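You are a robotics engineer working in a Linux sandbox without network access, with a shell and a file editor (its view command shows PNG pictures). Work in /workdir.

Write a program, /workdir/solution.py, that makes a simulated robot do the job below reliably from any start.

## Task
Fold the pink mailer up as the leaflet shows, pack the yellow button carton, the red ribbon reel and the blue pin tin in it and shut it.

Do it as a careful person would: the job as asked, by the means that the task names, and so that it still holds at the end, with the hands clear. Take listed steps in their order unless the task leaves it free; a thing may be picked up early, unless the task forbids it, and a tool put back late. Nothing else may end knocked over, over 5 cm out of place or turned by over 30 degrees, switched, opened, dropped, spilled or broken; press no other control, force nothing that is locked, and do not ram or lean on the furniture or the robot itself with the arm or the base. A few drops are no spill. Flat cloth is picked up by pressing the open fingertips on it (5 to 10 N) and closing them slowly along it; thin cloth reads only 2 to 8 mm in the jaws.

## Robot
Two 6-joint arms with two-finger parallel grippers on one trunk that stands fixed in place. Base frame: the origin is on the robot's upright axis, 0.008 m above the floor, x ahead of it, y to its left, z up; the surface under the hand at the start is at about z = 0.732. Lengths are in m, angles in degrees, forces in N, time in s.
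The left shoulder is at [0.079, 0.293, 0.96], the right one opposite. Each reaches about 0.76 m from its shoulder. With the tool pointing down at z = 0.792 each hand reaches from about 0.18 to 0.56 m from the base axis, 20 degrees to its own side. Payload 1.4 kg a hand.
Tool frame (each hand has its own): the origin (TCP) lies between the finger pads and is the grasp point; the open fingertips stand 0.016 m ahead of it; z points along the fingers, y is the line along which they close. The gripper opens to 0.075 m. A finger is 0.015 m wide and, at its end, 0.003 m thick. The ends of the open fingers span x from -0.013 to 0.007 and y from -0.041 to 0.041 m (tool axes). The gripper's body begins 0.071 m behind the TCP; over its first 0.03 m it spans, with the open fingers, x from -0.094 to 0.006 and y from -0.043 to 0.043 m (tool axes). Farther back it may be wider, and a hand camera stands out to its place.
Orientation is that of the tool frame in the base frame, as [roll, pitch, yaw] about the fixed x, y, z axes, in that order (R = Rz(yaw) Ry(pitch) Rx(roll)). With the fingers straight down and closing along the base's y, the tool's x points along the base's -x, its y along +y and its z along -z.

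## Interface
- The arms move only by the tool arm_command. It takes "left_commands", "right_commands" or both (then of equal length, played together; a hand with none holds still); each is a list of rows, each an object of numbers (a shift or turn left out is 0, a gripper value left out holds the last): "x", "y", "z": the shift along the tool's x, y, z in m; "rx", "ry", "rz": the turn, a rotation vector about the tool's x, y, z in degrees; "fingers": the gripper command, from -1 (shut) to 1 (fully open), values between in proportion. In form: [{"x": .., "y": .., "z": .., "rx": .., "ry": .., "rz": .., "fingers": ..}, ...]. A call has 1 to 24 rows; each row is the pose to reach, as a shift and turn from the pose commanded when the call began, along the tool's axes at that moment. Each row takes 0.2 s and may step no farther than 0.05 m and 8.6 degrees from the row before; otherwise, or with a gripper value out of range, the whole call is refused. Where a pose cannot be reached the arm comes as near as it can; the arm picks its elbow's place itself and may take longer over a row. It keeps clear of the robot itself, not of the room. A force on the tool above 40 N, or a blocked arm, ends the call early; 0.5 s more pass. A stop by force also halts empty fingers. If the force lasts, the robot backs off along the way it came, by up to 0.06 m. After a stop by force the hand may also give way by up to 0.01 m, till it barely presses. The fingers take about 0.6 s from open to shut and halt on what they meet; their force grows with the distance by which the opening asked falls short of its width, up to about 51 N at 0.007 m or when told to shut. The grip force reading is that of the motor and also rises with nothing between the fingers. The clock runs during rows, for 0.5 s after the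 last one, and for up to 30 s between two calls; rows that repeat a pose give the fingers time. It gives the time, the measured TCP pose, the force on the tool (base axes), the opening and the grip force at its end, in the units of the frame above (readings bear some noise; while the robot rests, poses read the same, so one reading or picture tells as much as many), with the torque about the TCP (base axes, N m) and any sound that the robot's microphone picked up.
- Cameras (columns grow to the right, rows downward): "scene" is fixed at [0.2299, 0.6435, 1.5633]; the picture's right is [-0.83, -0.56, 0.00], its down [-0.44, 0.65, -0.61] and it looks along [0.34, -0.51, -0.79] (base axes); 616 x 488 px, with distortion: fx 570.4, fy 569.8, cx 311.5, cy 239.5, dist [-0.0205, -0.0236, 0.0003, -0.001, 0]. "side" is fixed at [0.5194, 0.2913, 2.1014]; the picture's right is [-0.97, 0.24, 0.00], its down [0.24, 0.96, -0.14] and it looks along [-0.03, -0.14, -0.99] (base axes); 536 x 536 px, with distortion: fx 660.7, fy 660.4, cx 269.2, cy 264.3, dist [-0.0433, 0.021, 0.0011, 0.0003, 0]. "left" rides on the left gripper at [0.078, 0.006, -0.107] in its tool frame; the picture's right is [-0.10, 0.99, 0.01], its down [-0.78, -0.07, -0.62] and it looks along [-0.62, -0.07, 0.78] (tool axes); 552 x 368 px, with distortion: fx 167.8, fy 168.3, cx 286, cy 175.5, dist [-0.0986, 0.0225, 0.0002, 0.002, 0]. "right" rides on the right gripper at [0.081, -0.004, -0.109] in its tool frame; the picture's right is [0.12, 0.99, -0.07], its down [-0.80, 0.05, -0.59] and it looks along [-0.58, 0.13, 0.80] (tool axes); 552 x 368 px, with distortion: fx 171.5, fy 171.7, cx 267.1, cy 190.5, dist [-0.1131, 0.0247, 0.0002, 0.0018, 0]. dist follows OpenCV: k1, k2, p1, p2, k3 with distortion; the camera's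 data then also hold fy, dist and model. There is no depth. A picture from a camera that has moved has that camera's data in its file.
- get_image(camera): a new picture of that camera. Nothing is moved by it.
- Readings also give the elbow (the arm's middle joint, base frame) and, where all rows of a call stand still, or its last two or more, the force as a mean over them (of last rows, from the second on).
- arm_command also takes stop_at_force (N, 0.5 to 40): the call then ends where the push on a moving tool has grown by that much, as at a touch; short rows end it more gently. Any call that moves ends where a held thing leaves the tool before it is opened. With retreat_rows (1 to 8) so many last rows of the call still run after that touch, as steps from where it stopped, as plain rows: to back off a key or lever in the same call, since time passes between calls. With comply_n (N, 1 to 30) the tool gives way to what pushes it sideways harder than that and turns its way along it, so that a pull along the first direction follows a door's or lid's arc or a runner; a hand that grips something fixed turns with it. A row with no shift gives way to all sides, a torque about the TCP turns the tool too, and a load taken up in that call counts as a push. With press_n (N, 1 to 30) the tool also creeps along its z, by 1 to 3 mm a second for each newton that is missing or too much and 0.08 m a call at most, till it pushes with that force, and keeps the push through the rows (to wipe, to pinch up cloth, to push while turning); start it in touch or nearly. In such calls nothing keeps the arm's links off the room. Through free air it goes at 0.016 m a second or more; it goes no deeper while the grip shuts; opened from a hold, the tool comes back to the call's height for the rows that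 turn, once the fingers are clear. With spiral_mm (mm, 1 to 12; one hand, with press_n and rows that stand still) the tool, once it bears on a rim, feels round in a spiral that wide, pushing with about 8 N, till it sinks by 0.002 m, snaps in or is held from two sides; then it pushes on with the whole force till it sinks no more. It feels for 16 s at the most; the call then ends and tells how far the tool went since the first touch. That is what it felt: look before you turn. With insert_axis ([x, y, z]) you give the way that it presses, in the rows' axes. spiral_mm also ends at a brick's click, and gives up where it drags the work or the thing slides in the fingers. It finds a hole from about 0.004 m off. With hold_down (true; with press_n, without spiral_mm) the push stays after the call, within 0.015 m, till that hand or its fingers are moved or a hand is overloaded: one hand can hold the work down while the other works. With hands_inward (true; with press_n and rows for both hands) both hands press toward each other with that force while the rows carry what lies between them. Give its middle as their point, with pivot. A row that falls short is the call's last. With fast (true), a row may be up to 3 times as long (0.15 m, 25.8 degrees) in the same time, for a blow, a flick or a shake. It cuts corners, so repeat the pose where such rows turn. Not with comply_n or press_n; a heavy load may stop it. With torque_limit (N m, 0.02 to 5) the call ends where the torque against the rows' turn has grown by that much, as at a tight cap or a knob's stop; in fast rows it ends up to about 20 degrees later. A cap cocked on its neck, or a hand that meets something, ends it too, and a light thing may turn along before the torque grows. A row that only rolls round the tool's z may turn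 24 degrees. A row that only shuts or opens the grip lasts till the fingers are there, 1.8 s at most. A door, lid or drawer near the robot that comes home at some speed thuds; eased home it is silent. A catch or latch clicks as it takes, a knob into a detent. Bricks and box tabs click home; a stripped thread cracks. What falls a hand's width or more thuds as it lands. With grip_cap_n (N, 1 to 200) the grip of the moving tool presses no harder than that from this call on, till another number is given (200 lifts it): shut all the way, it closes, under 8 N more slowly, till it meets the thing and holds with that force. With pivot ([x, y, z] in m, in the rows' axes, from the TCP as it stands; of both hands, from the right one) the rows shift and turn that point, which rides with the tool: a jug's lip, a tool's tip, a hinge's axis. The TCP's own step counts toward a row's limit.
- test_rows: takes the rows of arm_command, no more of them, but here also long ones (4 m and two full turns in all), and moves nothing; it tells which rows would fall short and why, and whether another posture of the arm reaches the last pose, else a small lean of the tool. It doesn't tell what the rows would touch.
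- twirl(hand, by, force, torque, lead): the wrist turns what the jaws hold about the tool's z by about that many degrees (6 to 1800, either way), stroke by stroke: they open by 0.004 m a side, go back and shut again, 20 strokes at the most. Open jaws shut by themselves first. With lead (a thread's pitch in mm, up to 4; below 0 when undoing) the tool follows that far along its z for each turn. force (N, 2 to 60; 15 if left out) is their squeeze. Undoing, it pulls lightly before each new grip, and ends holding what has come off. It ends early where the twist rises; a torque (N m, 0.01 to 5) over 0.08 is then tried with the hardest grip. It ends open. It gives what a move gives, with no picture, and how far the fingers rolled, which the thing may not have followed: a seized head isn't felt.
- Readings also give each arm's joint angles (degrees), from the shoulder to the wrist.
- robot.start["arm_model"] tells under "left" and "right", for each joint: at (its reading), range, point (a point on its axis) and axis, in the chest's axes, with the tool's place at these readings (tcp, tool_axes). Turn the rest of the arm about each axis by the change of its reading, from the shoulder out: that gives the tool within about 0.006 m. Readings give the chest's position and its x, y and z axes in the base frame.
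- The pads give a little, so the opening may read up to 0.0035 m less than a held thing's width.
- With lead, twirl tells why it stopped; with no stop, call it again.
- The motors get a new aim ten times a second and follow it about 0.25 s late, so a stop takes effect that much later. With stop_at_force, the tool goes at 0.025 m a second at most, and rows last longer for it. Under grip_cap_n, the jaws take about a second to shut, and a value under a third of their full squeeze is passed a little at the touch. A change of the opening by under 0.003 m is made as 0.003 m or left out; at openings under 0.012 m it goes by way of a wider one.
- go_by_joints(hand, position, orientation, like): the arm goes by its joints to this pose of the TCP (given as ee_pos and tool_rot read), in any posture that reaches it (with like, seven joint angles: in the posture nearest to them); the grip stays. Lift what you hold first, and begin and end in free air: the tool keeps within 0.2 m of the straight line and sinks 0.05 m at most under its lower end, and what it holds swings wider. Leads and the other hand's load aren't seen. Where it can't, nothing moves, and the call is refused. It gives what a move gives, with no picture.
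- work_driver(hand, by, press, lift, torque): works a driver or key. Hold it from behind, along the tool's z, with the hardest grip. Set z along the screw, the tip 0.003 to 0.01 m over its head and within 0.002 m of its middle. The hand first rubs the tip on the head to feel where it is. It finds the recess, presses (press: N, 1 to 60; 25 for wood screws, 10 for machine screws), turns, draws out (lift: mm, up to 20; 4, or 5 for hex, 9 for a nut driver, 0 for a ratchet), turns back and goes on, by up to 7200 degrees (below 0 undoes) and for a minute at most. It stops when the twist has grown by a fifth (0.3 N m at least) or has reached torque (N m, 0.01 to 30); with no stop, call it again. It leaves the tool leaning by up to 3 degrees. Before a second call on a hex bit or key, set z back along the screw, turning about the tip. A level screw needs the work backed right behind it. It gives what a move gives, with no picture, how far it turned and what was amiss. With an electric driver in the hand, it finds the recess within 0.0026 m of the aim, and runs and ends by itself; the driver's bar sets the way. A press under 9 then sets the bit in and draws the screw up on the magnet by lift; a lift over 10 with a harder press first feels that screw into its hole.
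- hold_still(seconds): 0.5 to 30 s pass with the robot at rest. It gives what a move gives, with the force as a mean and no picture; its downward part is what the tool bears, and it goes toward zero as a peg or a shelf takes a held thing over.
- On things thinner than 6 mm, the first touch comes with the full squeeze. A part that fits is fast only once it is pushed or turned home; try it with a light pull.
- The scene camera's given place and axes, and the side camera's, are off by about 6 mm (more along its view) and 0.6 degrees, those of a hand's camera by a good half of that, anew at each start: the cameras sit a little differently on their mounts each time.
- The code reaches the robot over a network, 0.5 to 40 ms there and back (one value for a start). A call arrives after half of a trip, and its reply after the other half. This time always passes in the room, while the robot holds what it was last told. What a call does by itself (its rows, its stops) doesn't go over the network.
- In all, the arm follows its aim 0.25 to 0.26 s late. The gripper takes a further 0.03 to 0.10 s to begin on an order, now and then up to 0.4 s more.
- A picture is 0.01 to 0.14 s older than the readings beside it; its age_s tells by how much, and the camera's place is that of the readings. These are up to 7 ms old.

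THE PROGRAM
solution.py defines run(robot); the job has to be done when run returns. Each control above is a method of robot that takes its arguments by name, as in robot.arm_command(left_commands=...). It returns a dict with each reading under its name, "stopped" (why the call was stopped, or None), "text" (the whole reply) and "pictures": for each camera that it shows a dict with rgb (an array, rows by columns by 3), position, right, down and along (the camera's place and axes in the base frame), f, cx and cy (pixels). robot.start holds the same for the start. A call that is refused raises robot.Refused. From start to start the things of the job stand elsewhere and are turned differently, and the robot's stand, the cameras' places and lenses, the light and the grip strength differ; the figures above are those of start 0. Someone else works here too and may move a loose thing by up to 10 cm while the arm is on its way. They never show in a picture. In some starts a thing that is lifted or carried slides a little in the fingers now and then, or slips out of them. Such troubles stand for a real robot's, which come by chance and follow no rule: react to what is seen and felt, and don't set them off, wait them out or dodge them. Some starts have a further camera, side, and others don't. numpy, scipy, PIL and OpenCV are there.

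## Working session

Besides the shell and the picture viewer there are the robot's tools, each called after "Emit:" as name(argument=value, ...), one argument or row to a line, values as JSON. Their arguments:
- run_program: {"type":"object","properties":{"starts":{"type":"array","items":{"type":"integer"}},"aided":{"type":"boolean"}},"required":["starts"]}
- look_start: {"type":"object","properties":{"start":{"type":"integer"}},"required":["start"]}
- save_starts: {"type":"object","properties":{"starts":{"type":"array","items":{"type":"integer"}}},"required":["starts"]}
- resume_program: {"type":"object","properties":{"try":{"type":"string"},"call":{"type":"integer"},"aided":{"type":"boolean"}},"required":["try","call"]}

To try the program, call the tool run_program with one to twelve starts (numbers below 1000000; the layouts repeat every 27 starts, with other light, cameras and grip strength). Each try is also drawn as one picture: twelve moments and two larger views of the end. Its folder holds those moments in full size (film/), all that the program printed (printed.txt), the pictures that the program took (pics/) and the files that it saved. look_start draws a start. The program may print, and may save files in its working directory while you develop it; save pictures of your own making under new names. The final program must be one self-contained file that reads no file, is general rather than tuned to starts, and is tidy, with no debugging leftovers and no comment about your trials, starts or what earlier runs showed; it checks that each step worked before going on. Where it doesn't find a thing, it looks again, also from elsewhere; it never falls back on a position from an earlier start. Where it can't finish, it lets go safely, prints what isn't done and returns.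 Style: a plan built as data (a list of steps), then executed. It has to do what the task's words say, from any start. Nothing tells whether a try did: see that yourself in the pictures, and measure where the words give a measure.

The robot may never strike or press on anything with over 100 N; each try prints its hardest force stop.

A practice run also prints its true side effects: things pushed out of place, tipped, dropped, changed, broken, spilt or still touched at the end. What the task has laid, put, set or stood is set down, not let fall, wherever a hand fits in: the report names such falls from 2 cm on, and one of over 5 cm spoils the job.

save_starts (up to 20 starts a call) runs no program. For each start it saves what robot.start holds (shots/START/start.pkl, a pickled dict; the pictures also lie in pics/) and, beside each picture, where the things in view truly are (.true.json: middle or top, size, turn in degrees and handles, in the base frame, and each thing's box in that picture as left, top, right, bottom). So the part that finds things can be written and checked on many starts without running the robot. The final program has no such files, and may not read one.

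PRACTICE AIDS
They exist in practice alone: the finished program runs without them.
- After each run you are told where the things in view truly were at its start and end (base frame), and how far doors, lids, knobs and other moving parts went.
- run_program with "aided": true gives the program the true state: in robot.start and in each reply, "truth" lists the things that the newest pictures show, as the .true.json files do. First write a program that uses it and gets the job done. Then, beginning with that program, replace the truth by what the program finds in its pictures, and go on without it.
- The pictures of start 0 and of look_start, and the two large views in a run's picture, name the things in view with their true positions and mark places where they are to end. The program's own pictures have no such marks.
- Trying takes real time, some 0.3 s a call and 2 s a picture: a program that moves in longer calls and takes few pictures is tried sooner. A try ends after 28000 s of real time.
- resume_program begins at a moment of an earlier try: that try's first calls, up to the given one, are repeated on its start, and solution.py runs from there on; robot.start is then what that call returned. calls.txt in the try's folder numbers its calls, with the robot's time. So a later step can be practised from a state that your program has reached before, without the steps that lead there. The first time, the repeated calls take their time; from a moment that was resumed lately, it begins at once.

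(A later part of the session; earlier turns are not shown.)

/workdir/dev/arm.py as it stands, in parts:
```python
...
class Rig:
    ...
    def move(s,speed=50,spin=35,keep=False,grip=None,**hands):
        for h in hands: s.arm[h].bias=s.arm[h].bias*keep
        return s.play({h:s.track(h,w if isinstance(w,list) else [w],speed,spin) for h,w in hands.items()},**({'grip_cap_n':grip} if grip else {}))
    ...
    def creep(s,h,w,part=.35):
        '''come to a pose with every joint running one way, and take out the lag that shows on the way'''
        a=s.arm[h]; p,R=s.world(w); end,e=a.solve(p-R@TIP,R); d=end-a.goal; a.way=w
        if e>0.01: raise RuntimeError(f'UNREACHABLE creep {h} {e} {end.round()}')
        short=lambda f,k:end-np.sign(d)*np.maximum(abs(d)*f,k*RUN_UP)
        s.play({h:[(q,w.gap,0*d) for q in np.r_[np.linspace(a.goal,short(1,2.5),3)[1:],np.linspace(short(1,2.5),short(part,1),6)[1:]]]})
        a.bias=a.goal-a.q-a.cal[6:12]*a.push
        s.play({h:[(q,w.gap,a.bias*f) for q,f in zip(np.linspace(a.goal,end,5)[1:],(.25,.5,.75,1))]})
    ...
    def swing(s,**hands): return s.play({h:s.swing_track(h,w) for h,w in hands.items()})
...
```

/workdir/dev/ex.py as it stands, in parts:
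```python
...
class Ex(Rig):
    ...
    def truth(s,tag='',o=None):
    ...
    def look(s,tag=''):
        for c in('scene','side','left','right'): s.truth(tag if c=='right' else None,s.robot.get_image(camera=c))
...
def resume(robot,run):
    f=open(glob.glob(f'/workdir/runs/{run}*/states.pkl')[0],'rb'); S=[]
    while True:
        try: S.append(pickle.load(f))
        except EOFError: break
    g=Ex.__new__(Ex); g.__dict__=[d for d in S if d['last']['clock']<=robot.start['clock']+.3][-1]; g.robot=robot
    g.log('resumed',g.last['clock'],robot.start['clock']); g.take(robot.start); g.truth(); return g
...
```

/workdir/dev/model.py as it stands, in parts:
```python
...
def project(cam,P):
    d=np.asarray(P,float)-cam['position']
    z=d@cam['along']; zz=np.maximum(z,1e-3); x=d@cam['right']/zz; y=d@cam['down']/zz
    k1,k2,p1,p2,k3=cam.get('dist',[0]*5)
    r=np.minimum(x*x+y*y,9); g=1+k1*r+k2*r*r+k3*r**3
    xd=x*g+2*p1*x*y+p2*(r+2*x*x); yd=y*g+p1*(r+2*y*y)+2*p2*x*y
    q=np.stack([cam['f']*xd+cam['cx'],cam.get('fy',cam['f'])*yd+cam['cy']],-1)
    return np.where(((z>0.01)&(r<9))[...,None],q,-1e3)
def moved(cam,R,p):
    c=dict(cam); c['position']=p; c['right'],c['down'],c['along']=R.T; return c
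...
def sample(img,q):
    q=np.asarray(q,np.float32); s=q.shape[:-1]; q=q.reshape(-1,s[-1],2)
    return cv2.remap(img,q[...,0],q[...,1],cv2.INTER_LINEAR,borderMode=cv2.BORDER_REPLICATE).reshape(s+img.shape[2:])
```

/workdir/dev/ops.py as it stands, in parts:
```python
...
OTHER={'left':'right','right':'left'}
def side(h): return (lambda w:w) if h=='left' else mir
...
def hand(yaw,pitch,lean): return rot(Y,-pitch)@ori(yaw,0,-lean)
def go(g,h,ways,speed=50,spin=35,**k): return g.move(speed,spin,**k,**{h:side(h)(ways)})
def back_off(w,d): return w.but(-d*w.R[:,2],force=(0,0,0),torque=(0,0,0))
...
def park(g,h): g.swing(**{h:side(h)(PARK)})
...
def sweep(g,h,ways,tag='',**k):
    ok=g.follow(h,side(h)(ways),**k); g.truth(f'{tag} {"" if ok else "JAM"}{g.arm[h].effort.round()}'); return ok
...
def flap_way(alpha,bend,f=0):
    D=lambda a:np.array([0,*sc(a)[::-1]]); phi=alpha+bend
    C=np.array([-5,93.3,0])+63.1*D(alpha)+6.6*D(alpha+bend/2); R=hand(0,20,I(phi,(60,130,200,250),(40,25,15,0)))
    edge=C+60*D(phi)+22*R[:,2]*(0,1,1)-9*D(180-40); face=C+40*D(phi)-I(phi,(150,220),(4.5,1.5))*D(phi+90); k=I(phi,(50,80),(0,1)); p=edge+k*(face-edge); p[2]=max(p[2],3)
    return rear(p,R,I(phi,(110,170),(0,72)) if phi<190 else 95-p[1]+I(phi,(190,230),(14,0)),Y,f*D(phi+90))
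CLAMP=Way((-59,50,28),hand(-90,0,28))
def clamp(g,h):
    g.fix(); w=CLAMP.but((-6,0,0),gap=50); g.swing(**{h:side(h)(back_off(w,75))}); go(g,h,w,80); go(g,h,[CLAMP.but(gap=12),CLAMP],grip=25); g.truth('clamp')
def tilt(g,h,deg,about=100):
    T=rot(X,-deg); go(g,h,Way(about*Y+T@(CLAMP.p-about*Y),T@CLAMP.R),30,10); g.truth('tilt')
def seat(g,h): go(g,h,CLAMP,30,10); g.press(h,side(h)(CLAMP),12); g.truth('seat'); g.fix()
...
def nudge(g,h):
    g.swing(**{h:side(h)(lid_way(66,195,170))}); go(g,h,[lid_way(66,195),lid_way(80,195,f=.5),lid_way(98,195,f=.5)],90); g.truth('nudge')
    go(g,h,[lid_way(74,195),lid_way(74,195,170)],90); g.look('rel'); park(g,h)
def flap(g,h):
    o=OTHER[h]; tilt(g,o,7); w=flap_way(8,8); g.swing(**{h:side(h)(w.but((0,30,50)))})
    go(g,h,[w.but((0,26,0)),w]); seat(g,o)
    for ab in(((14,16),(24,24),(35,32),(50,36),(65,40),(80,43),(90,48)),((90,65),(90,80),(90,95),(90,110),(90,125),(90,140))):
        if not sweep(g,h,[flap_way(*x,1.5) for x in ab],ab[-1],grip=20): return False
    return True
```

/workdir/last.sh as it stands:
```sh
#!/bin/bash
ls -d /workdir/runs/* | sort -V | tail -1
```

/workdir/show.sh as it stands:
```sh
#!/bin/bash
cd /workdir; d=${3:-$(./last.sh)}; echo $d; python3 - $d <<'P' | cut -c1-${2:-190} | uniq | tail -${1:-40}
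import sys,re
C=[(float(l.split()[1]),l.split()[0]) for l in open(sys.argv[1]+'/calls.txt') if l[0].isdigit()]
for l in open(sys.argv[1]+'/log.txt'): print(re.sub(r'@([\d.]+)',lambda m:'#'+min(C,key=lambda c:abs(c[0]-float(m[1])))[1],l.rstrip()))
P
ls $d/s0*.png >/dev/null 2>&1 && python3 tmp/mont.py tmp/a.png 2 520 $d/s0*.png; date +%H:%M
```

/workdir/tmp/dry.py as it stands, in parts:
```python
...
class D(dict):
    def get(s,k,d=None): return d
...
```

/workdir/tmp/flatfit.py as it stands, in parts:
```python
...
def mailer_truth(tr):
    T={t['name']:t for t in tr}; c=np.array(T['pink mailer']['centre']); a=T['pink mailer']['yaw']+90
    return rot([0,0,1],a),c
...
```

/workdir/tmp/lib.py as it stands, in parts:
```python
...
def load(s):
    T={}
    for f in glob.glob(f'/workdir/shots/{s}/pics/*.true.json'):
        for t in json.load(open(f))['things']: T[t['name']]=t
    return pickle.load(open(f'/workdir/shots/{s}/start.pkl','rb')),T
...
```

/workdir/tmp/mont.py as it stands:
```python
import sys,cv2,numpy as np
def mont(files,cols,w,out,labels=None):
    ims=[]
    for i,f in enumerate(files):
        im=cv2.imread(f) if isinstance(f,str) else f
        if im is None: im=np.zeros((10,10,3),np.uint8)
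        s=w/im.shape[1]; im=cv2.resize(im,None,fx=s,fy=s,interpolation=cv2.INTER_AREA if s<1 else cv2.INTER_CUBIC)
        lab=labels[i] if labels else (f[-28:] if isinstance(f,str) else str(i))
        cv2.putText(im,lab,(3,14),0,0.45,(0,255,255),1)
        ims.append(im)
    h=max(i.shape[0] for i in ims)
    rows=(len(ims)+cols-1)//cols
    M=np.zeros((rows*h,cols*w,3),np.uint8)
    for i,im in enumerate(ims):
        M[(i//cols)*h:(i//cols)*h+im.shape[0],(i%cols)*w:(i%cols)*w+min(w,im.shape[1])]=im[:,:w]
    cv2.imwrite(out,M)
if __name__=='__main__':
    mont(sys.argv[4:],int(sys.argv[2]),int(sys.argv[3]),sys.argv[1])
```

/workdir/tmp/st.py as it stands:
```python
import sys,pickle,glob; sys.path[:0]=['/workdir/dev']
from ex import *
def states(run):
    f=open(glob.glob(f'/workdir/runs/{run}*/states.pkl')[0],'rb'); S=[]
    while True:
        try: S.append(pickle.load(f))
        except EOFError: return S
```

Emit:
resume_program(
  try="070_start7",
  call=194,
  aided=true,
)

```text
start 7: the program crashed; ended at 308 s after 41 calls; force stops 0; side effects: notions mailer front is still touched; notions mailer left side is still touched; notions mailer left inner is still touched; picture: runs/073_start7/film.png
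truly, at the start (base frame, m): pink mailer middle [0.348, 0.094, 0.741], turned -79.0 degrees; yellow button carton middle [0.457, -0.227, 0.757], turned 136.0 degrees; pink mailer inside top [0.352, 0.095, 0.742], turned -79.0 degrees; red ribbon reel middle [0.307, -0.225, 0.758], turned 7.0 degrees; blue pin tin middle [0.376, -0.238, 0.756], turned 52.0 degrees; pink mailer front wall middle [0.259, 0.077, 0.741], turned to 0.0 degrees (shut 90.0, open 0.0); pink mailer right front ear middle [0.283, -0.037, 0.741], turned to -0.0 degrees (shut 90.0, open 0.0); notions board middle [0.373, -0.232, 0.744], turned -87.0 degrees; pink mailer right outer wall middle [0.372, -0.028, 0.741], turned to -0.0 degrees (shut 90.0, open 0.0); pink mailer right wall top middle [0.379, -0.063, 0.741], turned to 0.0 degrees (shut 90.0, open 0.0); pink mailer right inner wall middle [0.385, -0.096, 0.741], turned to 0.0 degrees (shut 90.0, open 0.0); pink mailer left front ear middle [0.237, 0.191, 0.741], turned to -0.0 degrees (shut 90.0, open 0.0); pink mailer back wall middle [0.437, 0.112, 0.741], turned to -0.0 degrees (shut 90.0, open 0.0); pink mailer left outer wall middle [0.323, 0.217, 0.741], turned to -0.0 degrees (shut 90.0, open 0.0); pink mailer right back ear middle [0.458, -0.002, 0.741], turned to 0.0 degrees (shut 90.0, open 0.0); pink mailer left wall top middle [0.316, 0.251, 0.741], turned to 0.0 degrees (shut 90.0, open 0.0)
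truly, at the end (base frame, m): pink mailer middle [0.367, 0.053, 0.741], turned -83.0 degrees; yellow button carton middle [0.457, -0.227, 0.757], turned 136.0 degrees; pink mailer inside top [0.371, 0.053, 0.742], turned -83.0 degrees; red ribbon reel middle [0.307, -0.225, 0.758], turned 7.0 degrees; blue pin tin middle [0.376, -0.238, 0.756], turned 52.0 degrees; pink mailer left inner wall middle [0.357, 0.133, 0.775], turned to 95.3 degrees (shut 90.0, open 0.0); pink mailer left outer wall middle [0.356, 0.145, 0.773], turned to 90.4 degrees (shut 90.0, open 0.0); pink mailer left front ear middle [0.324, 0.138, 0.771], turned to 90.0 degrees (shut 90.0, open 0.0); pink mailer left wall top middle [0.356, 0.142, 0.805], turned to 74.5 degrees (shut 90.0, open 0.0); pink mailer right front ear middle [0.345, -0.041, 0.771], turned to 87.5 degrees (shut 90.0, open 0.0); pink mailer left back ear middle [0.393, 0.146, 0.774], turned to 91.4 degrees (shut 90.0, open 0.0); pink mailer front wall middle [0.308, 0.046, 0.772], turned to 90.1 degrees (shut 90.0, open 0.0); pink mailer right outer wall middle [0.382, -0.071, 0.741], turned to 0.7 degrees (shut 90.0, open 0.0); pink mailer right back ear middle [0.415, -0.035, 0.774], turned to 83.9 degrees (shut 90.0, open 0.0); pink mailer back wall middle [0.429, 0.061, 0.772], turned to 83.1 degrees (shut 90.0, open 0.0); pink mailer left lid wing middle [0.426, 0.166, 0.861], turned to -0.0 degrees (shut 90.0, open 0.0)
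truly, parts that move: pink mailer front wall turns from 90 (shut) to 0 (open) degrees: 0 at the start, 0 to 91.8 on the way, 90.1 at the end; pink mailer right front ear turns from 90 (shut) to 0 (open) degrees: -0 at the start, -0 to 87.6 on the way, 87.5 at the end; pink mailer right outer wall turns from 90 (shut) to 0 (open) degrees: -0 at the start, -0 to 5.5 on the way, 0.7 at the end; pink mailer right wall top turns from 90 (shut) to 0 (open) degrees: 0 at the start, 0 to 0.6 on the way, 0.6 at the end; pink mailer right inner wall turns from 90 (shut) to 0 (open) degrees: 0 at the start, 0 to 0.1 on the way, 0.1 at the end; pink mailer left front ear turns from 90 (shut) to 0 (open) degrees: -0 at the start, -0 to 90.1 on the way, 90 at the end; pink mailer back wall turns from 90 (shut) to 0 (open) degrees: -0 at the start, -0 to 92.3 on the way, 83.1 at the end; pink mailer left outer wall turns from 90 (shut) to 0 (open) degrees: -0 at the start, -0 to 90.4 on the way, 90.4 at the end
Traceback (most recent call last):
  File "solution.py", line 9, in run
    sweep(g,h,[W(v,w,l)],v,tol=3,limit=20,grip=20)
    ~~~~~^^^^^^^^^^^^^^^^^^^^^^^^^^^^^^^^^^^^^^^^^
  File "/workdir/dev/ops.py", line 33, in sweep
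    ok=g.follow(h,side(h)(ways),**k); g.truth(f'{tag} {"" if ok else "JAM"}{g.arm[h].effort.round()}'); return ok
  File "/workdir/dev/arm.py", line 134, in follow
    s.move(speed,keep=True,grip=grip,**{h:w}); lag=a.goal-a.q-a.cal[6:12]*a.push; p=a.tip()[0]; pts,axs=a.chain(a.q)[2:]
    ~~~~~~^^^^^^^^^^^^^^^^^^^^^^^^^^^^^^^^^^^
  File "/workdir/dev/arm.py", line 110, in move
    return s.play({h:s.track(h,w if isinstance(w,list) else [w],speed,spin) for h,w in hands.items()},**({'grip_cap_n':grip} if grip else {}))
           ~~~~~~^^^^^^^^^^^^^^^^^^^^^^^^^^^^^^^^^^^^^^^^^^^^^^^^^^^^^^^^^^^^^^^^^^^^^^^^^^^^^^^^^^^^^^^^^^^^^^^^^^^^^^^^^^^^^^^^^^^^^^^^^^^^^
  File "/workdir/dev/ex.py", line 25, in play
    if (not r and 'stop_at_force' not in kw) or any('out of reach' in k for k in s.last): s.truth('ABORT'); raise RuntimeError('abort')
                                                                                                            ^^^^^^^^^^^^^^^^^^^^^^^^^^^
RuntimeError: abort
```

```bash
cd /workdir && ./show.sh 16
```

```text
/workdir/runs/073_start7
resumed 257.6 257.7
 #193 c -1,0,0 7,0  | l -2,190,130 e-2,0,0 F3,1,0 g0
clamp #197 c 1,-0,0 7,0 front=90 | r -58,-51,28 e1,-1,-0 F-3,-2,-0 g2
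seat #200 c 1,-0,0 7,0  | r -59,-53,26 e-0,-3,-2 F1,-1,13 g2
nudge #202 c 0,0,2 8,2 back=92 front=92 lid=4 tuck=-2 | l 42,58,195 e7,-0,1 F5,1,0 g0
rel #203 c 0,0,0 8,0 back=82 front=90 lid=1 | l 121,173,186 e0,3,1 F-4,-1,-1 g0
tilt #209 c 1,-2,11 7,6 outerR=5 | r -59,-56,33 e0,-3,-1 F2,2,-2 g2
seat #214 c 1,-2,0 7,0 innerL=3 outerL=6 outerR=1 topL=3 | r -60,-54,26 e-1,-4,-2 F1,-2,12 g2
(90, 48) [ 0. -1. -1.] #221 c 0,0,0 7,0 bearL=90 innerL=13 outerL=90 topL=28 | l -4,82,91 e-1,2,-2 F-4,3,2 g33
(90, 140) [ 0.  2. -1.] #228 c 0,0,0 7,0 innerL=58 outerL=88 topL=82 | l -2,78,34 e3,0,0 F-1,1,2 g35
68 [0. 2. 2.] #232 c 0,0,0 7,0 innerL=84 | l -7,88,20 e-1,3,-2 F-1,1,-0 g32
76 [-0.  2. -1.] #234 c 0,0,0 7,0 innerL=88 | l -8,90,21 e-2,0,2 F-2,0,1 g29
EXTRA {'stopped in row 1 (left hand)': 'the held thing left the tool; the commanded pose is now the measured one'}
STOPPED stopped in row 1 (left hand): the held thing left the tool; the commanded pose is now the measured one
ABORT #235 c 0,0,0 7,0 innerL=95 outerL=90 topL=74 | l -6,90,20 e0,0,0 F-2,-2,5 g24
13:39
```

```bash
cd /workdir && cat tmp/flatfit.py tmp/offcal.py tmp/lib.py; python3 - <<'P'
import pickle
o=pickle.load(open('runs/005_start7/out.pkl','rb')); print(type(o),len(o),[type(x) for x in o[:3]])
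P
```

```text
import sys; sys.path[:0]=['/workdir/tmp','/workdir/dev']
import pickle
from kin import *; from model import *; from mont import mont
NM,SP,SN,FREE,SLIT=edge_samples(0.003)
k=FREE; NM,SP,SN,SLIT=NM[k],SP[k]+[0,0,HALF],SN[k],SLIT[k]
def measure(cam,P,N,rng):
    im=cv2.GaussianBlur(cam['rgb'].astype(np.float32),(0,0),0.6)
    q=project(cam,P); T=project(cam,P+0.001*np.cross([0,0,1],N))-q; o=project(cam,P+0.001*N)-q
    n=np.c_[T[:,1],-T[:,0]]; n/=np.linalg.norm(n,axis=1)[:,None]+1e-9; sc=(n*o).sum(1); n*=np.sign(sc)[:,None]
    t=np.arange(-rng-3,rng+3.01,0.5); pr=sample(im,q[:,None]+t[None,:,None]*n[:,None])
    ins=pr[:,:-12]; outs=pr[:,12:]; g=pr[:,5:-7,0]-pr[:,7:-5,0]; t=t[6:-6]
    ok=(ins[...,0]>1.08*ins[...,1])&(ins[...,2]>0.93*ins[...,1])&(outs[...,1]>1.08*outs[...,0])&(outs[...,1]>45)
    s=g*ok; i=np.clip(s.argmax(1),1,len(t)-2); r=np.arange(len(q))
    a,b,c=g[r,i-1],g[r,i],g[r,i+1]; d=t[i]+0.5*np.clip(0.5*(a-c)/(a-2*b+c-1e-6),-1,1)
    H,W=im.shape[:2]; good=(s[r,i]>8)&(q[:,0]>3)&(q[:,0]<W-4)&(q[:,1]>3)&(q[:,1]<H-4)
    return q+d[:,None]*n,n,good,np.abs(sc)
def fit(cam,P,N):
    R,p=camR(cam),np.array(cam['position'])
    for rng in (30,24,16,12,8,5,3,3,2):
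        m,n,good,sc=measure(moved(cam,R,p),P,N,rng)
        for it in range(3):
            f=lambda x:((project(moved(cam,Rot.from_rotvec(x[:3]).as_matrix()@R,p+x[3:]),P[good])-m[good])*n[good]).sum(1)
            r=f(np.zeros(6)); J=np.stack([(f(e*1e-5)-r)/1e-5 for e in np.eye(6)],1); w=1/(1+(r/(rng/5))**2)
            x=-np.linalg.solve(J.T@(J*w[:,None])+np.diag([1e3]*3+[1e4]*3)*rng,J.T@(w*r)); R=Rot.from_rotvec(x[:3]).as_matrix()@R; p=p+x[3:]
    res=np.full(len(P),np.nan); res[good]=-r/sc[good]
    return R,p,good.sum(),np.median(np.abs(r)),np.where(sc>0.7,res,np.nan),np.linalg.inv(J.T@(J*w[:,None])+np.eye(6))
def mailer_truth(tr):
    T={t['name']:t for t in tr}; c=np.array(T['pink mailer']['centre']); a=T['pink mailer']['yaw']+90
    return rot([0,0,1],a),c
if __name__=='__main__':
  np.set_printoptions(precision=1,suppress=True,linewidth=200); allres=[];data={};ims=[]
  for st in (7,11):
    s,out=pickle.load(open(f'runs/005_start{st}/out.pkl','rb')); RM,c=mailer_truth(s['truth']); P=SP@RM.T+c; N=SN@RM.T
    for i,r in enumerate(out):
        if 'pic' not in r or (st==11 and i>168): continue
        cam=r['pic']; R,p,n,med,res,C=fit(cam,P,N); h=r['h']; R0=camR(cam)
        dR=R@R0.T; tcp=np.array(r['o'][h+'_ee_pos']); tt=p+dR@(tcp-cam['position'])
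        if i%4==0: print(st,h,n,round(med,2),Rot.from_matrix(dR).as_rotvec(degrees=True),1000*(tt-tcp))
        if n>100 and med<0.6: allres.append(res); data.setdefault((st,h),[]).append((r['o'],cam,R,p,C,r['p'],r['R']))
        im=cam['rgb'][...,::-1].copy()
        for q in project(moved(cam,R,p),P): cv2.circle(im,(int(q[0]+.5),int(q[1]+.5)),0,(255,0,0),-1)
        ims.append(im)
  pickle.dump(data,open('tmp/cal.pkl','wb')); print({k:len(v) for k,v in data.items()})
  import warnings; warnings.simplefilter('ignore')
  m=np.nanmedian(allres,0); 
  im=np.full((1300,1450,3),255,np.uint8); f=lambda p:(int(725-p[1]*3000),int(910-p[0]*3000))
  for k,v in PANELS.items(): cv2.polylines(im,[np.array([f(p) for p in v[3]])],True,(150,150,150))
  for p,n,d in zip(SP,SN,m):
      if np.isfinite(d): cv2.line(im,f(p),f(p+n*d*0.01),(0,0,255))
  cv2.imwrite('tmp/a.png',im)
import sys; sys.path[:0]=['/workdir/tmp','/workdir/dev']
import pickle
from arm import *
np.set_printoptions(precision=2,suppress=True,linewidth=200)
data=pickle.load(open('tmp/cal.pkl','rb')); out={}
s,_=pickle.load(open('runs/005_start7/out.pkl','rb'))
for h in('left','right'):
    a=Arm(s,h); obs=[]
    for o,cam,R,p,C,pc,Rc in data[7,h]:
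        q=np.array(o[h+'_joint angles'])[JOINTS]; qc,_=a.solve(pc,Rc,q,a.chain); Rt=Rm(o[h+'_tool_rot']); pt=np.array(o[h+'_ee_pos'])
        W=np.linalg.cholesky(np.linalg.inv(C*.3+np.diag([1e-5]*3+[5e-7]*3))).T
        obs.append((q,np.clip(qc-q,-.5,.5)*2,Rt.T@camR(cam),Rt.T@(cam['position']-pt),R,p,W))
    print(calibrate(a,obs),a.cal); out[h]=a.cal
pickle.dump(out,open('tmp/cal7.pkl','wb'))
import json,glob,pickle,numpy as np,cv2
def load(s):
    T={}
    for f in glob.glob(f'/workdir/shots/{s}/pics/*.true.json'):
        for t in json.load(open(f))['things']: T[t['name']]=t
    return pickle.load(open(f'/workdir/shots/{s}/start.pkl','rb')),T
def project(cam,P):
    d=np.asarray(P,float)-np.asarray(cam['position'])
    z=d@np.asarray(cam['along']); x=d@np.asarray(cam['right'])/z; y=d@np.asarray(cam['down'])/z
    k1,k2,p1,p2,k3=cam.get('dist',[0]*5)
    r=x*x+y*y; g=1+k1*r+k2*r*r+k3*r**3
    xd=x*g+2*p1*x*y+p2*(r+2*x*x); yd=y*g+p1*(r+2*y*y)+2*p2*x*y
    return np.stack([cam['f']*xd+cam['cx'],cam.get('fy',cam['f'])*yd+cam['cy']],-1)
<class 'tuple'> 2 [<class 'dict'>, <class 'list'>]
```

```bash
cd /workdir && python3 - <<'P'
import sys; sys.path[:0]=['tmp','dev']
import pickle
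from flatfit import *
data=pickle.load(open('tmp/cal.pkl','rb'))
s,_=pickle.load(open('runs/005_start7/out.pkl','rb')); RM,c=mailer_truth(s['truth'])
def rect(u0,u1,v0,v1):
    U,V=np.meshgrid(np.arange(u0,u1,.125),np.arange(v0,v1,.125)); P=np.stack([U,V,0*U+1.5],-1)/1000@RM.T+c
    L=[]
    for o,cam,R,p,C,_,_ in data[7,'left']+data[7,'right']:
        q=project(moved(cam,R,p),P); d=P.mean((0,1))-p
        if q.min()<0 or q[...,0].max()>550 or q[...,1].max()>366: continue
        im=sample(cam['rgb'].astype(np.float32),q)
        if (im.max(-1)<45).mean()>.03: continue
        L.append((np.linalg.norm(d)*(1+3*abs(d@RM[:,1])/np.linalg.norm(d)),im))
    L.sort(key=lambda x:x[0]); return np.mean([x[1] for x in L[:5]],0)
a=rect(-60,60,74,100); b=rect(-60,60,212,236)
for im,v0 in((a,74),(b,212)):
    for u in(-30,30,0):
        pr=im[:,int((u+60)*8)-40:int((u+60)*8)+40,0].mean(1); print(u,v0+4,pr[32:160:8].round().astype(int))
cv2.imwrite('tmp/a.png',np.r_[a,b][...,::-1])
P
```

```text
-30 78 [217 217 217 217 212 163  89  68  68  91 153 193 200 199 197 196]
30 78 [224 224 225 226 217 170  97  71  74  94 149 194 200 199 199 201]
0 78 [226 225 225 226 225 224 222 220 218 215 211 209 205 201 199 200]
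-30 216 [196 196 196 194 194 192 186 166 137 120 109  96  89  86  85  84]
30 216 [214 213 212 211 210 207 200 183 155 135 121 108  98  93  91  90]
0 216 [203 202 200 197 190 178 157 129 107  95  91  90  89  90  90  90][ WARN:0@1.786] global loadsave.cpp:1063 imwrite_ Unsupported depth image for selected encoder is fallbacked to CV_8U.
```

View /workdir/tmp/a.png

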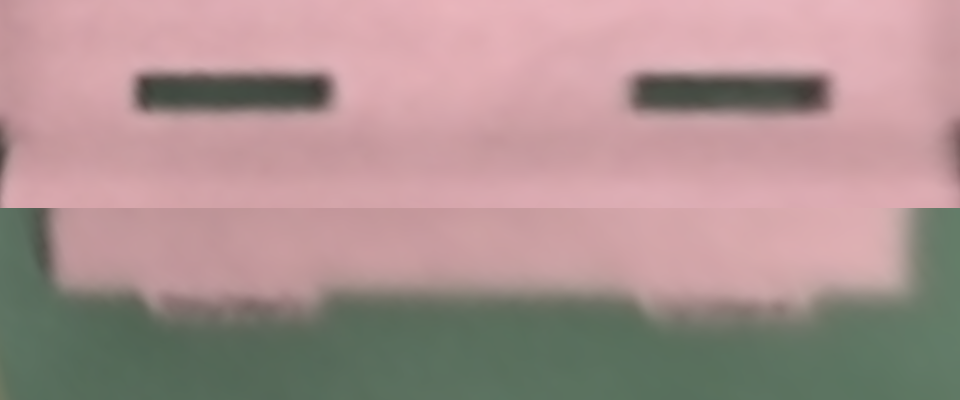

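```bash
cd /workdir && cat > solution.py <<'P'
import sys; sys.path[:0]=['/workdir/dev']
from ops import *
def run(robot):
    g=resume(robot,'070'); h='left'
    clamp(g,'right'); seat(g,'right'); nudge(g,'left')
    if not flap(g,'left'): return
    sweep(g,h,[flap_way(90,b,1.5) for b in(155,168)],168)
    w=Way((-5,89.4,26),hand(0,20,0)); go(g,h,w,grip=40); g.truth('pinch')
    go(g,h,w,grip=8); g.truth('light')
    for k in(1,2,3): go(g,h,w.but(k*3*w.R[:,2],force=k*7*w.R[:,2])); g.truth('slide')
    go(g,h,[w.but(8*w.R[:,2],gap=40),back_off(w,80).but(gap=40)],80); g.look('rel'); park(g,h)
P
python3 tmp/dry.py 070 194
```

```text
dry ok
```

Emit:
resume_program(
  try="070_start7",
  call=194,
  aided=true,
)

```text
start 7: the program ran to its end; ended at 311 s after 47 calls; force stops 0; side effects: notions mailer front is still touched; picture: runs/074_start7/film.png
truly, at the start (base frame, m): pink mailer middle [0.348, 0.094, 0.741], turned -79.0 degrees; yellow button carton middle [0.457, -0.227, 0.757], turned 136.0 degrees; pink mailer inside top [0.352, 0.095, 0.742], turned -79.0 degrees; red ribbon reel middle [0.307, -0.225, 0.758], turned 7.0 degrees; blue pin tin middle [0.376, -0.238, 0.756], turned 52.0 degrees; pink mailer front wall middle [0.259, 0.077, 0.741], turned to 0.0 degrees (shut 90.0, open 0.0); pink mailer right front ear middle [0.283, -0.037, 0.741], turned to -0.0 degrees (shut 90.0, open 0.0); notions board middle [0.373, -0.232, 0.744], turned -87.0 degrees; pink mailer right outer wall middle [0.372, -0.028, 0.741], turned to -0.0 degrees (shut 90.0, open 0.0); pink mailer right wall top middle [0.379, -0.063, 0.741], turned to 0.0 degrees (shut 90.0, open 0.0); pink mailer right inner wall middle [0.385,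 -0.096, 0.741], turned to 0.0 degrees (shut 90.0, open 0.0); pink mailer left front ear middle [0.237, 0.191, 0.741], turned to -0.0 degrees (shut 90.0, open 0.0); pink mailer back wall middle [0.437, 0.112, 0.741], turned to -0.0 degrees (shut 90.0, open 0.0); pink mailer left outer wall middle [0.323, 0.217, 0.741], turned to -0.0 degrees (shut 90.0, open 0.0); pink mailer right back ear middle [0.458, -0.002, 0.741], turned to 0.0 degrees (shut 90.0, open 0.0); pink mailer left wall top middle [0.316, 0.251, 0.741], turned to 0.0 degrees (shut 90.0, open 0.0)
truly, at the end (base frame, m): pink mailer middle [0.368, 0.053, 0.741], turned -83.0 degrees; yellow button carton middle [0.457, -0.227, 0.757], turned 136.0 degrees; pink mailer inside top [0.371, 0.053, 0.742], turned -83.0 degrees; red ribbon reel middle [0.307, -0.225, 0.758], turned 7.0 degrees; blue pin tin middle [0.376, -0.238, 0.756], turned 52.0 degrees; pink mailer right front ear middle [0.346, -0.041, 0.771], turned to 87.5 degrees (shut 90.0, open 0.0); pink mailer front wall middle [0.309, 0.046, 0.772], turned to 89.9 degrees (shut 90.0, open 0.0); pink mailer right outer wall middle [0.382, -0.071, 0.741], turned to 0.7 degrees (shut 90.0, open 0.0); pink mailer right back ear middle [0.415, -0.035, 0.774], turned to 83.9 degrees (shut 90.0, open 0.0); pink mailer right wall top middle [0.387, -0.106, 0.742], turned to 0.6 degrees (shut 90.0, open 0.0); pink mailer left lid wing middle [0.426, 0.166, 0.861], turned to -0.0 degrees (shut 90.0, open 0.0); pink mailer back wall middle [0.43, 0.06, 0.772], turned to 83.3 degrees (shut 90.0, open 0.0); pink mailer left wall top middle [0.357, 0.142, 0.805], turned to 76.4 degrees (shut 90.0, open 0.0); pink mailer right inner wall middle [0.391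, -0.14, 0.743], turned to 0.1 degrees (shut 90.0, open 0.0); pink mailer left front ear middle [0.324, 0.138, 0.771], turned to 89.5 degrees (shut 90.0, open 0.0); pink mailer left outer wall middle [0.356, 0.146, 0.773], turned to 89.7 degrees (shut 90.0, open 0.0)
truly, parts that move: pink mailer front wall turns from 90 (shut) to 0 (open) degrees: 0 at the start, 0 to 91.8 on the way, 89.9 at the end; pink mailer right front ear turns from 90 (shut) to 0 (open) degrees: -0 at the start, -0 to 87.6 on the way, 87.5 at the end; pink mailer right outer wall turns from 90 (shut) to 0 (open) degrees: -0 at the start, -0 to 5.8 on the way, 0.7 at the end; pink mailer right wall top turns from 90 (shut) to 0 (open) degrees: 0 at the start, 0 to 0.6 on the way, 0.6 at the end; pink mailer right inner wall turns from 90 (shut) to 0 (open) degrees: 0 at the start, 0 to 0.1 on the way, 0.1 at the end; pink mailer left front ear turns from 90 (shut) to 0 (open) degrees: -0 at the start, -0 to 90.1 on the way, 89.5 at the end; pink mailer back wall turns from 90 (shut) to 0 (open) degrees: -0 at the start, -0 to 92.3 on the way, 83.3 at the end; pink mailer left outer wall turns from 90 (shut) to 0 (open) degrees: -0 at the start, -0 to 90.4 on the way, 89.7 at the end
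```

```bash
cd /workdir && ./show.sh 12
```

```text
/workdir/runs/074_start7
rel #203 c 0,0,0 8,0 back=82 front=90 lid=1 | l 121,173,186 e1,3,0 F-4,-1,-0 g0
tilt #209 c 1,-2,11 7,6 outerR=6 | r -59,-57,33 e0,-3,-1 F2,2,-2 g2
seat #214 c 1,-2,0 7,0 innerL=3 outerL=6 outerR=1 topL=4 | r -60,-54,26 e-1,-4,-2 F1,-1,10 g2
(90, 48) [ 0. -3. -1.] #221 c 1,-0,0 7,0 bearL=90 innerL=12 outerL=90 topL=28 | l -6,83,91 e-3,4,-2 F-4,3,2 g33
(90, 140) [-0.  1. -2.] #228 c 1,-0,0 7,0 innerL=54 outerL=88 topL=83 | l -1,77,35 e3,-0,1 F-2,1,3 g37
168 [-0.  1. -3.] #230 c 1,-0,0 7,0 innerL=81 | l -2,85,28 e3,-1,3 F-1,-0,4 g20
pinch #231 c 1,-0,0 7,0 innerL=111 outerL=90 topL=69 | l -2,89,28 e3,-0,2 F3,-4,-1 g9
light #232 c 1,-0,0 7,0  | l -3,89,28 e2,-1,2 F3,-4,-2 g9
slide #233 c 1,-0,0 7,0  | l -3,89,28 e1,-0,4 F-4,-1,12 g9
slide #234 c 1,-0,0 7,0  | l -2,90,27 e1,0,7 F-9,-1,23 g9
slide #235 c 1,-0,0 7,0 innerL=104 topL=76 | l -3,91,23 e-1,2,6 F-13,1,28 g9
rel #236 c 1,-0,0 7,0  | l -31,88,104 e1,-2,3 F1,1,-1 g40
13:43
```

```bash
cd /workdir && python3 - <<'P'
import sys; sys.path[:0]=['dev','tmp']
from st import *
S=states('074')
for d in S[-9:]:
    o=d['last']; print(o['clock'],o['left_gripper_force'],o['left_grip_width'],o['right_gripper_force'],[l for l in o['text'].split('\n') if 'ound' in l or 'click' in l or 'hear' in l])
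print(list(o))
P
python3 tmp/mont.py tmp/a.png 2 600 $(ls runs/074_start7/pics/*.png | tail -2)
```

```text
302.6 0.5 0.0284 23.5 []
303.3 0.5 0.0199 24.0 []
304.1 22.2 0.0091 23.2 []
304.8 20.3 0.0088 23.9 []
305.5 21.3 0.0088 23.5 []
306.2 20.8 0.0089 24.1 []
307.0 23.5 0.0093 24.5 []
309.1 0.1 0.0402 24.1 []
311.1 0.1 0.0122 23.5 []
['stopped', 'text', 'clock', 'left_ee_pos', 'left_tool_rot', 'left_wrist_force', 'left_torque', 'left_grip_width', 'left_gripper_force', 'left_joint angles', 'left_elbow', 'right_ee_pos', 'right_tool_rot', 'right_wrist_force', 'right_torque', 'right_grip_width', 'right_gripper_force', 'right_joint angles', 'right_elbow', "left joints allow a turn about the tool's z of", 'chest position', 'chest axes', 'truth', 'pictures']
```

View /workdir/tmp/a.png

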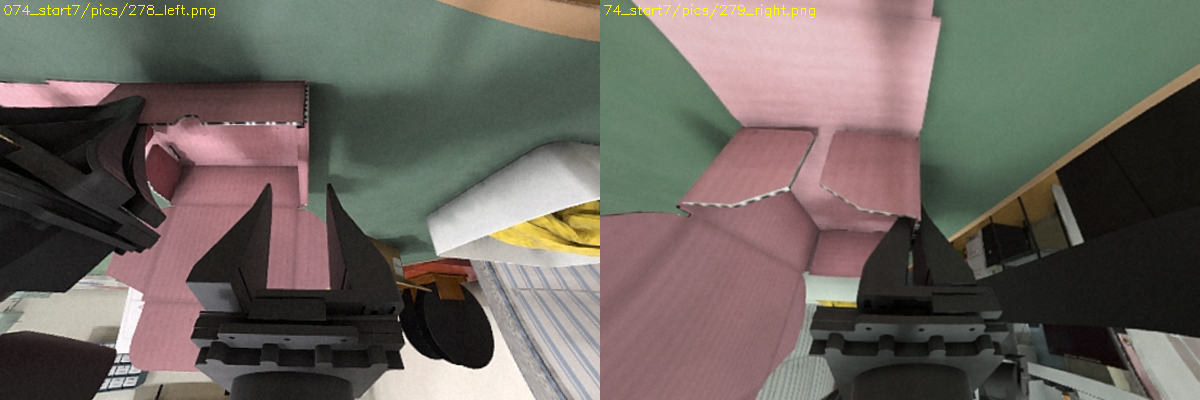

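```bash
cd /workdir && python3 - <<'P'
s=open('dev/ops.py').read()
s=s[:s.index('def flap(g,h):')]+'''def flap(g,h):
    o=OTHER[h]; tilt(g,o,8); w=flap_way(10,8); g.swing(**{h:side(h)(w.but((0,30,50)))})
    go(g,h,[w.but((0,28,8)),w]); g.truth('under'); seat(g,o)
    for ab in(((16,16),(24,24),(35,30),(50,34),(65,36),(80,40),(90,48)),((90,65),(90,80),(90,95),(90,110),(90,125),(90,140),(90,155),(90,168))):
        if not sweep(g,h,[flap_way(*x,1.5) for x in ab],ab[-1],grip=14): return False
    w=Way((-5,89.4,26),hand(0,20,0)); go(g,h,[w,w]); g.truth(f'pinch {g.last[h+"_gripper_force"]}')
    for k in(2,3): go(g,h,w.but(-k*3*Z,force=-k*7*Z)); g.truth('slide')
    go(g,h,[w.but(-6*Z),w.but(-6*Z,gap=30),w.but(60*Z,gap=30)],80); g.truth('rel')
    t=side(h)(Way((-5,87,67),hand(0,15,0),3)); g.move(**{h:t.but(18*Z)}); g.creep(h,t); g.truth('top')
    for f in(5,10,16,22): g.move(keep=True,**{h:t.but(-2*Z,force=-f*Z)}); g.truth(f)
    g.move(**{h:[t,t.but(40*Z)]}); g.look('rel'); park(g,h); return True
def unclamp(g,h): w=CLAMP.but((-4,0,0),gap=40); go(g,h,[CLAMP,w,back_off(w,70)],80); park(g,h)
'''
open('dev/ops.py','w').write(s)
P
cat > solution.py <<'P'
import sys; sys.path[:0]=['/workdir/dev']
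from ops import *
def run(robot):
    g=resume(robot,'070'); h='left'
    clamp(g,'right'); seat(g,'right'); nudge(g,'left')
    if not flap(g,'left') or g.ang.get('outerL',90)<80 and 'dry' not in sys.argv[0]: return
    unclamp(g,'right'); clamp(g,'left'); flap(g,'right'); unclamp(g,'left'); g.look('end')
P
python3 tmp/dry.py 070 194
```

```text
dry ok
```

Emit:
resume_program(
  try="070_start7",
  call=194,
  aided=true,
)

```text
start 7: the program crashed; ended at 321 s after 53 calls; force stops 0; side effects: notions mailer front is still touched; picture: runs/075_start7/film.png
truly, at the start (base frame, m): pink mailer middle [0.348, 0.094, 0.741], turned -79.0 degrees; yellow button carton middle [0.457, -0.227, 0.757], turned 136.0 degrees; pink mailer inside top [0.352, 0.095, 0.742], turned -79.0 degrees; red ribbon reel middle [0.307, -0.225, 0.758], turned 7.0 degrees; blue pin tin middle [0.376, -0.238, 0.756], turned 52.0 degrees; pink mailer front wall middle [0.259, 0.077, 0.741], turned to 0.0 degrees (shut 90.0, open 0.0); pink mailer right front ear middle [0.283, -0.037, 0.741], turned to -0.0 degrees (shut 90.0, open 0.0); notions board middle [0.373, -0.232, 0.744], turned -87.0 degrees; pink mailer right outer wall middle [0.372, -0.028, 0.741], turned to -0.0 degrees (shut 90.0, open 0.0); pink mailer right wall top middle [0.379, -0.063, 0.741], turned to 0.0 degrees (shut 90.0, open 0.0); pink mailer right inner wall middle [0.385, -0.096, 0.741], turned to 0.0 degrees (shut 90.0, open 0.0); pink mailer left front ear middle [0.237, 0.191, 0.741], turned to -0.0 degrees (shut 90.0, open 0.0); pink mailer back wall middle [0.437, 0.112, 0.741], turned to -0.0 degrees (shut 90.0, open 0.0); pink mailer left outer wall middle [0.323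, 0.217, 0.741], turned to -0.0 degrees (shut 90.0, open 0.0); pink mailer right back ear middle [0.458, -0.002, 0.741], turned to 0.0 degrees (shut 90.0, open 0.0); pink mailer left wall top middle [0.316, 0.251, 0.741], turned to 0.0 degrees (shut 90.0, open 0.0)
truly, at the end (base frame, m): pink mailer middle [0.368, 0.053, 0.741], turned -84.0 degrees; yellow button carton middle [0.457, -0.227, 0.757], turned 136.0 degrees; pink mailer inside top [0.372, 0.053, 0.742], turned -84.0 degrees; red ribbon reel middle [0.307, -0.225, 0.758], turned 7.0 degrees; blue pin tin middle [0.376, -0.238, 0.756], turned 52.0 degrees; pink mailer right front ear middle [0.345, -0.041, 0.771], turned to 87.5 degrees (shut 90.0, open 0.0); pink mailer front wall middle [0.309, 0.046, 0.772], turned to 89.9 degrees (shut 90.0, open 0.0); pink mailer left inner wall middle [0.354, 0.18, 0.825], turned to 29.0 degrees (shut 90.0, open 0.0); pink mailer right outer wall middle [0.382, -0.072, 0.741], turned to 0.5 degrees (shut 90.0, open 0.0); pink mailer right back ear middle [0.417, -0.035, 0.776], turned to 83.9 degrees (shut 90.0, open 0.0); pink mailer left wall top middle [0.353, 0.188, 0.792], turned to 27.9 degrees (shut 90.0, open 0.0); pink mailer right wall top middle [0.386, -0.106, 0.742], turned to 0.7 degrees (shut 90.0, open 0.0); pink mailer left lid wing middle [0.438, 0.166, 0.86], turned to -0.0 degrees (shut 90.0, open 0.0); pink mailer back wall middle [0.433, 0.06, 0.772], turned to 78.5 degrees (shut 90.0, open 0.0); pink mailer left outer wall middle [0.356, 0.166, 0.765], turned to 48.5 degrees (shut 90.0, open 0.0); pink mailer right inner wall middle [0.389, -0.14, 0.742], turned to 0.1 degrees (shut 90.0, open 0.0)
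truly, parts that move: pink mailer front wall turns from 90 (shut) to 0 (open) degrees: 0 at the start, 0 to 91.6 on the way, 89.9 at the end; pink mailer right front ear turns from 90 (shut) to 0 (open) degrees: -0 at the start, -0 to 87.6 on the way, 87.5 at the end; pink mailer right outer wall turns from 90 (shut) to 0 (open) degrees: -0 at the start, -0 to 6.6 on the way, 0.5 at the end; pink mailer right wall top turns from 90 (shut) to 0 (open) degrees: 0 at the start, 0 to 0.7 on the way, 0.7 at the end; pink mailer right inner wall turns from 90 (shut) to 0 (open) degrees: 0 at the start, 0 to 0.1 on the way, 0.1 at the end; pink mailer left front ear turns from 90 (shut) to 0 (open) degrees: -0 at the start, -0 to 90.1 on the way, 88.9 at the end; pink mailer back wall turns from 90 (shut) to 0 (open) degrees: -0 at the start, -0 to 92.3 on the way, 78.5 at the end; pink mailer left outer wall turns from 90 (shut) to 0 (open) degrees: -0 at the start, -0 to 90.4 on the way, 48.5 at the end
Traceback (most recent call last):
  File "solution.py", line 6, in run
    if not flap(g,'left') or g.ang.get('outerL',90)<80 and 'dry' not in sys.argv[0]: return
           ~~~~^^^^^^^^^^
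  File "/workdir/dev/ops.py", line 85, in flap
    g.move(**{h:[t,t.but(40*Z)]}); g.look('rel'); park(g,h); return True
                                                  ~~~~^^^^^
  File "/workdir/dev/ops.py", line 14, in park
    def park(g,h): g.swing(**{h:side(h)(PARK)})
                   ~~~~~~~^^^^^^^^^^^^^^^^^^^^^
  File "/workdir/dev/arm.py", line 147, in swing
    def swing(s,**hands): return s.play({h:s.swing_track(h,w) for h,w in hands.items()})
                                 ~~~~~~^^^^^^^^^^^^^^^^^^^^^^^^^^^^^^^^^^^^^^^^^^^^^^^^^
  File "/workdir/dev/ex.py", line 25, in play
    if (not r and 'stop_at_force' not in kw) or any('out of reach' in k for k in s.last): s.truth('ABORT'); raise RuntimeError('abort')
                                                                                                            ^^^^^^^^^^^^^^^^^^^^^^^^^^^
RuntimeError: abort
```

```bash
cd /workdir && ./show.sh 36
```

```text
/workdir/runs/075_start7
resumed 257.6 257.7
 #193 c -1,0,0 7,0  | l -2,190,130 e-2,0,0 F3,1,0 g0
clamp #197 c 1,-0,0 7,0 front=90 | r -59,-51,28 e0,-1,0 F-3,-2,-0 g2
seat #200 c 1,-0,0 7,0  | r -59,-53,26 e-0,-3,-2 F0,-1,13 g2
nudge #202 c -1,0,2 8,2 back=92 front=92 lid=5 | l 42,58,196 e8,0,2 F5,1,1 g0
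rel #203 c -1,0,0 8,0 back=82 front=90 lid=1 | l 121,172,186 e0,2,1 F-4,-1,-0 g0
tilt #209 c 1,-2,13 7,7 outerR=7 | r -59,-57,33 e-0,-3,-1 F2,2,-2 g2
under #211 c 1,-2,13 7,7  | l -9,210,9 e-4,-1,-0 F1,-0,3 g0
seat #214 c -0,-2,0 7,0 innerL=3 outerL=7 outerR=1 topL=4 | r -60,-53,27 e-1,-3,-1 F0,-2,11 g2
(90, 48) [-0. -2. -1.] #221 c 1,-0,0 7,0 bearL=90 innerL=12 outerL=90 topL=28 | l -4,81,92 e-2,2,-1 F-4,3,2 g33
(90, 168) [ 0.  2. -4.] #230 c 1,-0,0 7,0 innerL=83 topL=84 | l -3,86,29 e2,0,4 F-1,0,4 g18
pinch 11.8 #231 c 1,-0,0 7,0 innerL=91 topL=78 | l -2,86,29 e3,-3,3 F2,-3,-0 g15
slide #232 c 1,-0,0 7,0  | l -4,87,27 e1,-3,7 F-3,0,22 g16
slide #233 c 1,-0,0 7,0  | l -7,89,19 e-2,-0,2 F-3,1,28 g16
rel #234 c 1,-0,0 7,0 bearL=86 innerL=50 outerL=50 topL=46 | l -2,87,89 e3,-3,3 F-1,-1,-3 g30
top #237 c 1,-0,0 7,0 innerL=56 outerL=32 topL=63 | l -5,93,67 e0,6,-0 F-0,2,4 g7
5 #238 c 1,-0,0 7,0 innerL=59 outerL=30 topL=65 | l -5,93,61 e-0,6,-4 F1,2,10 g7
10 #239 c 1,-0,0 7,0  | l -5,93,61 e-0,6,-4 F2,3,13 g7
16 #240 c 1,-0,0 7,0  | l -6,94,60 e-1,7,-5 F1,4,21 g7
22 #241 c 1,-0,0 7,0  | l -7,95,59 e-3,8,-6 F2,3,25 g7
rel #242 c 1,-0,0 7,0 innerL=35 outerL=56 topL=34 | l -4,94,106 e1,7,-1 F-1,1,-2 g4
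EXTRA {'stopped in row 6 (left hand)': 'the held thing left the tool; the commanded pose is now the measured one'}
STOPPED stopped in row 6 (left hand): the held thing left the tool; the commanded pose is now the measured one
ABORT #247 c 2,-0,0 6,0 back=78 innerL=29 outerL=48 topL=28 | l 1,187,132 e0,0,0 F-0,-0,-0 g0
13:47
```

```bash
cd /workdir && python3 - <<'P'
s=open('dev/ops.py').read()
a=s.index("    w=Way((-5,89.4,26)"); b=s.index("    t=side(h)(Way((-5,87,67)")
s=s[:a]+'''    w=Way((-5,89.4,29),hand(0,20,0)); F=lambda:g.last[h+"_gripper_force"]; go(g,h,[w,w,w],grip=40); g.truth(f'pinch {F()}'); gap=g.arm[h].width-.7
    for k in(0,1,2): go(g,h,w.but(-k*4*Z,force=-k*8*Z,gap=gap)); g.truth(f'slide {F()} {g.arm[h].width}')
    go(g,h,[w.but(-8*Z,gap=gap),w.but(-8*Z,gap=30),w.but(60*Z,gap=30)],80); g.truth('rel')
    if g.ang['outer'+h[0].upper()]<80 and 'truth' in g.robot.start: return False
'''+s[b:]
open('dev/ops.py','w').write(s)
P
cat > solution.py <<'P'
import sys; sys.path[:0]=['/workdir/dev']
from ops import *
def run(robot):
    g=resume(robot,'070'); h='left'
    clamp(g,'right'); seat(g,'right'); nudge(g,'left')
    if not flap(g,'left'): return
    unclamp(g,'right'); clamp(g,'left'); flap(g,'right'); unclamp(g,'left'); g.look('end')
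P
python3 tmp/dry.py 070 194
```

```text
dry ok
```

Emit:
resume_program(
  try="070_start7",
  call=194,
  aided=true,
)

```text
start 7: the program ran to its end; ended at 309 s after 41 calls; force stops 0; side effects: notions mailer front is still touched; picture: runs/076_start7/film.png
truly, at the start (base frame, m): pink mailer middle [0.348, 0.094, 0.741], turned -79.0 degrees; yellow button carton middle [0.457, -0.227, 0.757], turned 136.0 degrees; pink mailer inside top [0.352, 0.095, 0.742], turned -79.0 degrees; red ribbon reel middle [0.307, -0.225, 0.758], turned 7.0 degrees; blue pin tin middle [0.376, -0.238, 0.756], turned 52.0 degrees; pink mailer front wall middle [0.259, 0.077, 0.741], turned to 0.0 degrees (shut 90.0, open 0.0); pink mailer right front ear middle [0.283, -0.037, 0.741], turned to -0.0 degrees (shut 90.0, open 0.0); notions board middle [0.373, -0.232, 0.744], turned -87.0 degrees; pink mailer right outer wall middle [0.372, -0.028, 0.741], turned to -0.0 degrees (shut 90.0, open 0.0); pink mailer right wall top middle [0.379, -0.063, 0.741], turned to 0.0 degrees (shut 90.0, open 0.0); pink mailer right inner wall middle [0.385, -0.096, 0.741], turned to 0.0 degrees (shut 90.0, open 0.0); pink mailer left front ear middle [0.237, 0.191, 0.741], turned to -0.0 degrees (shut 90.0, open 0.0); pink mailer back wall middle [0.437, 0.112, 0.741], turned to -0.0 degrees (shut 90.0, open 0.0); pink mailer left outer wall middle [0.323, 0.217, 0.741], turned to -0.0 degrees (shut 90.0, open 0.0); pink mailer right back ear middle [0.458, -0.002, 0.741], turned to 0.0 degrees (shut 90.0, open 0.0); pink mailer left wall top middle [0.316, 0.251, 0.741], turned to 0.0 degrees (shut 90.0, open 0.0)
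truly, at the end (base frame, m): pink mailer middle [0.366, 0.053, 0.741], turned -83.0 degrees; yellow button carton middle [0.457, -0.227, 0.757], turned 136.0 degrees; pink mailer inside top [0.37, 0.054, 0.742], turned -83.0 degrees; red ribbon reel middle [0.307, -0.225, 0.758], turned 7.0 degrees; blue pin tin middle [0.376, -0.238, 0.756], turned 52.0 degrees; pink mailer right front ear middle [0.345, -0.041, 0.771], turned to 87.5 degrees (shut 90.0, open 0.0); pink mailer left inner wall middle [0.352, 0.157, 0.809], turned to 61.7 degrees (shut 90.0, open 0.0); pink mailer front wall middle [0.307, 0.046, 0.772], turned to 90.6 degrees (shut 90.0, open 0.0); pink mailer left wall top middle [0.349, 0.185, 0.793], turned to 44.2 degrees (shut 90.0, open 0.0); pink mailer left front ear middle [0.322, 0.139, 0.771], turned to 88.9 degrees (shut 90.0, open 0.0); pink mailer left lid wing middle [0.427, 0.168, 0.861], turned to -0.0 degrees (shut 90.0, open 0.0); pink mailer left outer wall middle [0.351, 0.166, 0.766], turned to 50.8 degrees (shut 90.0, open 0.0); pink mailer left back ear middle [0.391, 0.149, 0.775], turned to 86.3 degrees (shut 90.0, open 0.0); pink mailer right outer wall middle [0.382, -0.071, 0.741], turned to 0.7 degrees (shut 90.0, open 0.0); pink mailer right back ear middle [0.415, -0.034, 0.775], turned to 83.9 degrees (shut 90.0, open 0.0); pink mailer right wall top middle [0.386, -0.105, 0.742], turned to 0.7 degrees (shut 90.0, open 0.0)
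truly, parts that move: pink mailer front wall turns from 90 (shut) to 0 (open) degrees: 0 at the start, 0 to 91.9 on the way, 90.6 at the end; pink mailer right front ear turns from 90 (shut) to 0 (open) degrees: -0 at the start, -0 to 87.6 on the way, 87.5 at the end; pink mailer right outer wall turns from 90 (shut) to 0 (open) degrees: -0 at the start, -0 to 6.2 on the way, 0.7 at the end; pink mailer right wall top turns from 90 (shut) to 0 (open) degrees: 0 at the start, 0 to 0.7 on the way, 0.7 at the end; pink mailer right inner wall turns from 90 (shut) to 0 (open) degrees: 0 at the start, 0 to 0.2 on the way, 0.2 at the end; pink mailer left front ear turns from 90 (shut) to 0 (open) degrees: -0 at the start, -0 to 90.1 on the way, 88.9 at the end; pink mailer back wall turns from 90 (shut) to 0 (open) degrees: -0 at the start, -0 to 92.3 on the way, 82.9 at the end; pink mailer left outer wall turns from 90 (shut) to 0 (open) degrees: -0 at the start, -0 to 90.4 on the way, 50.8 at the end
```

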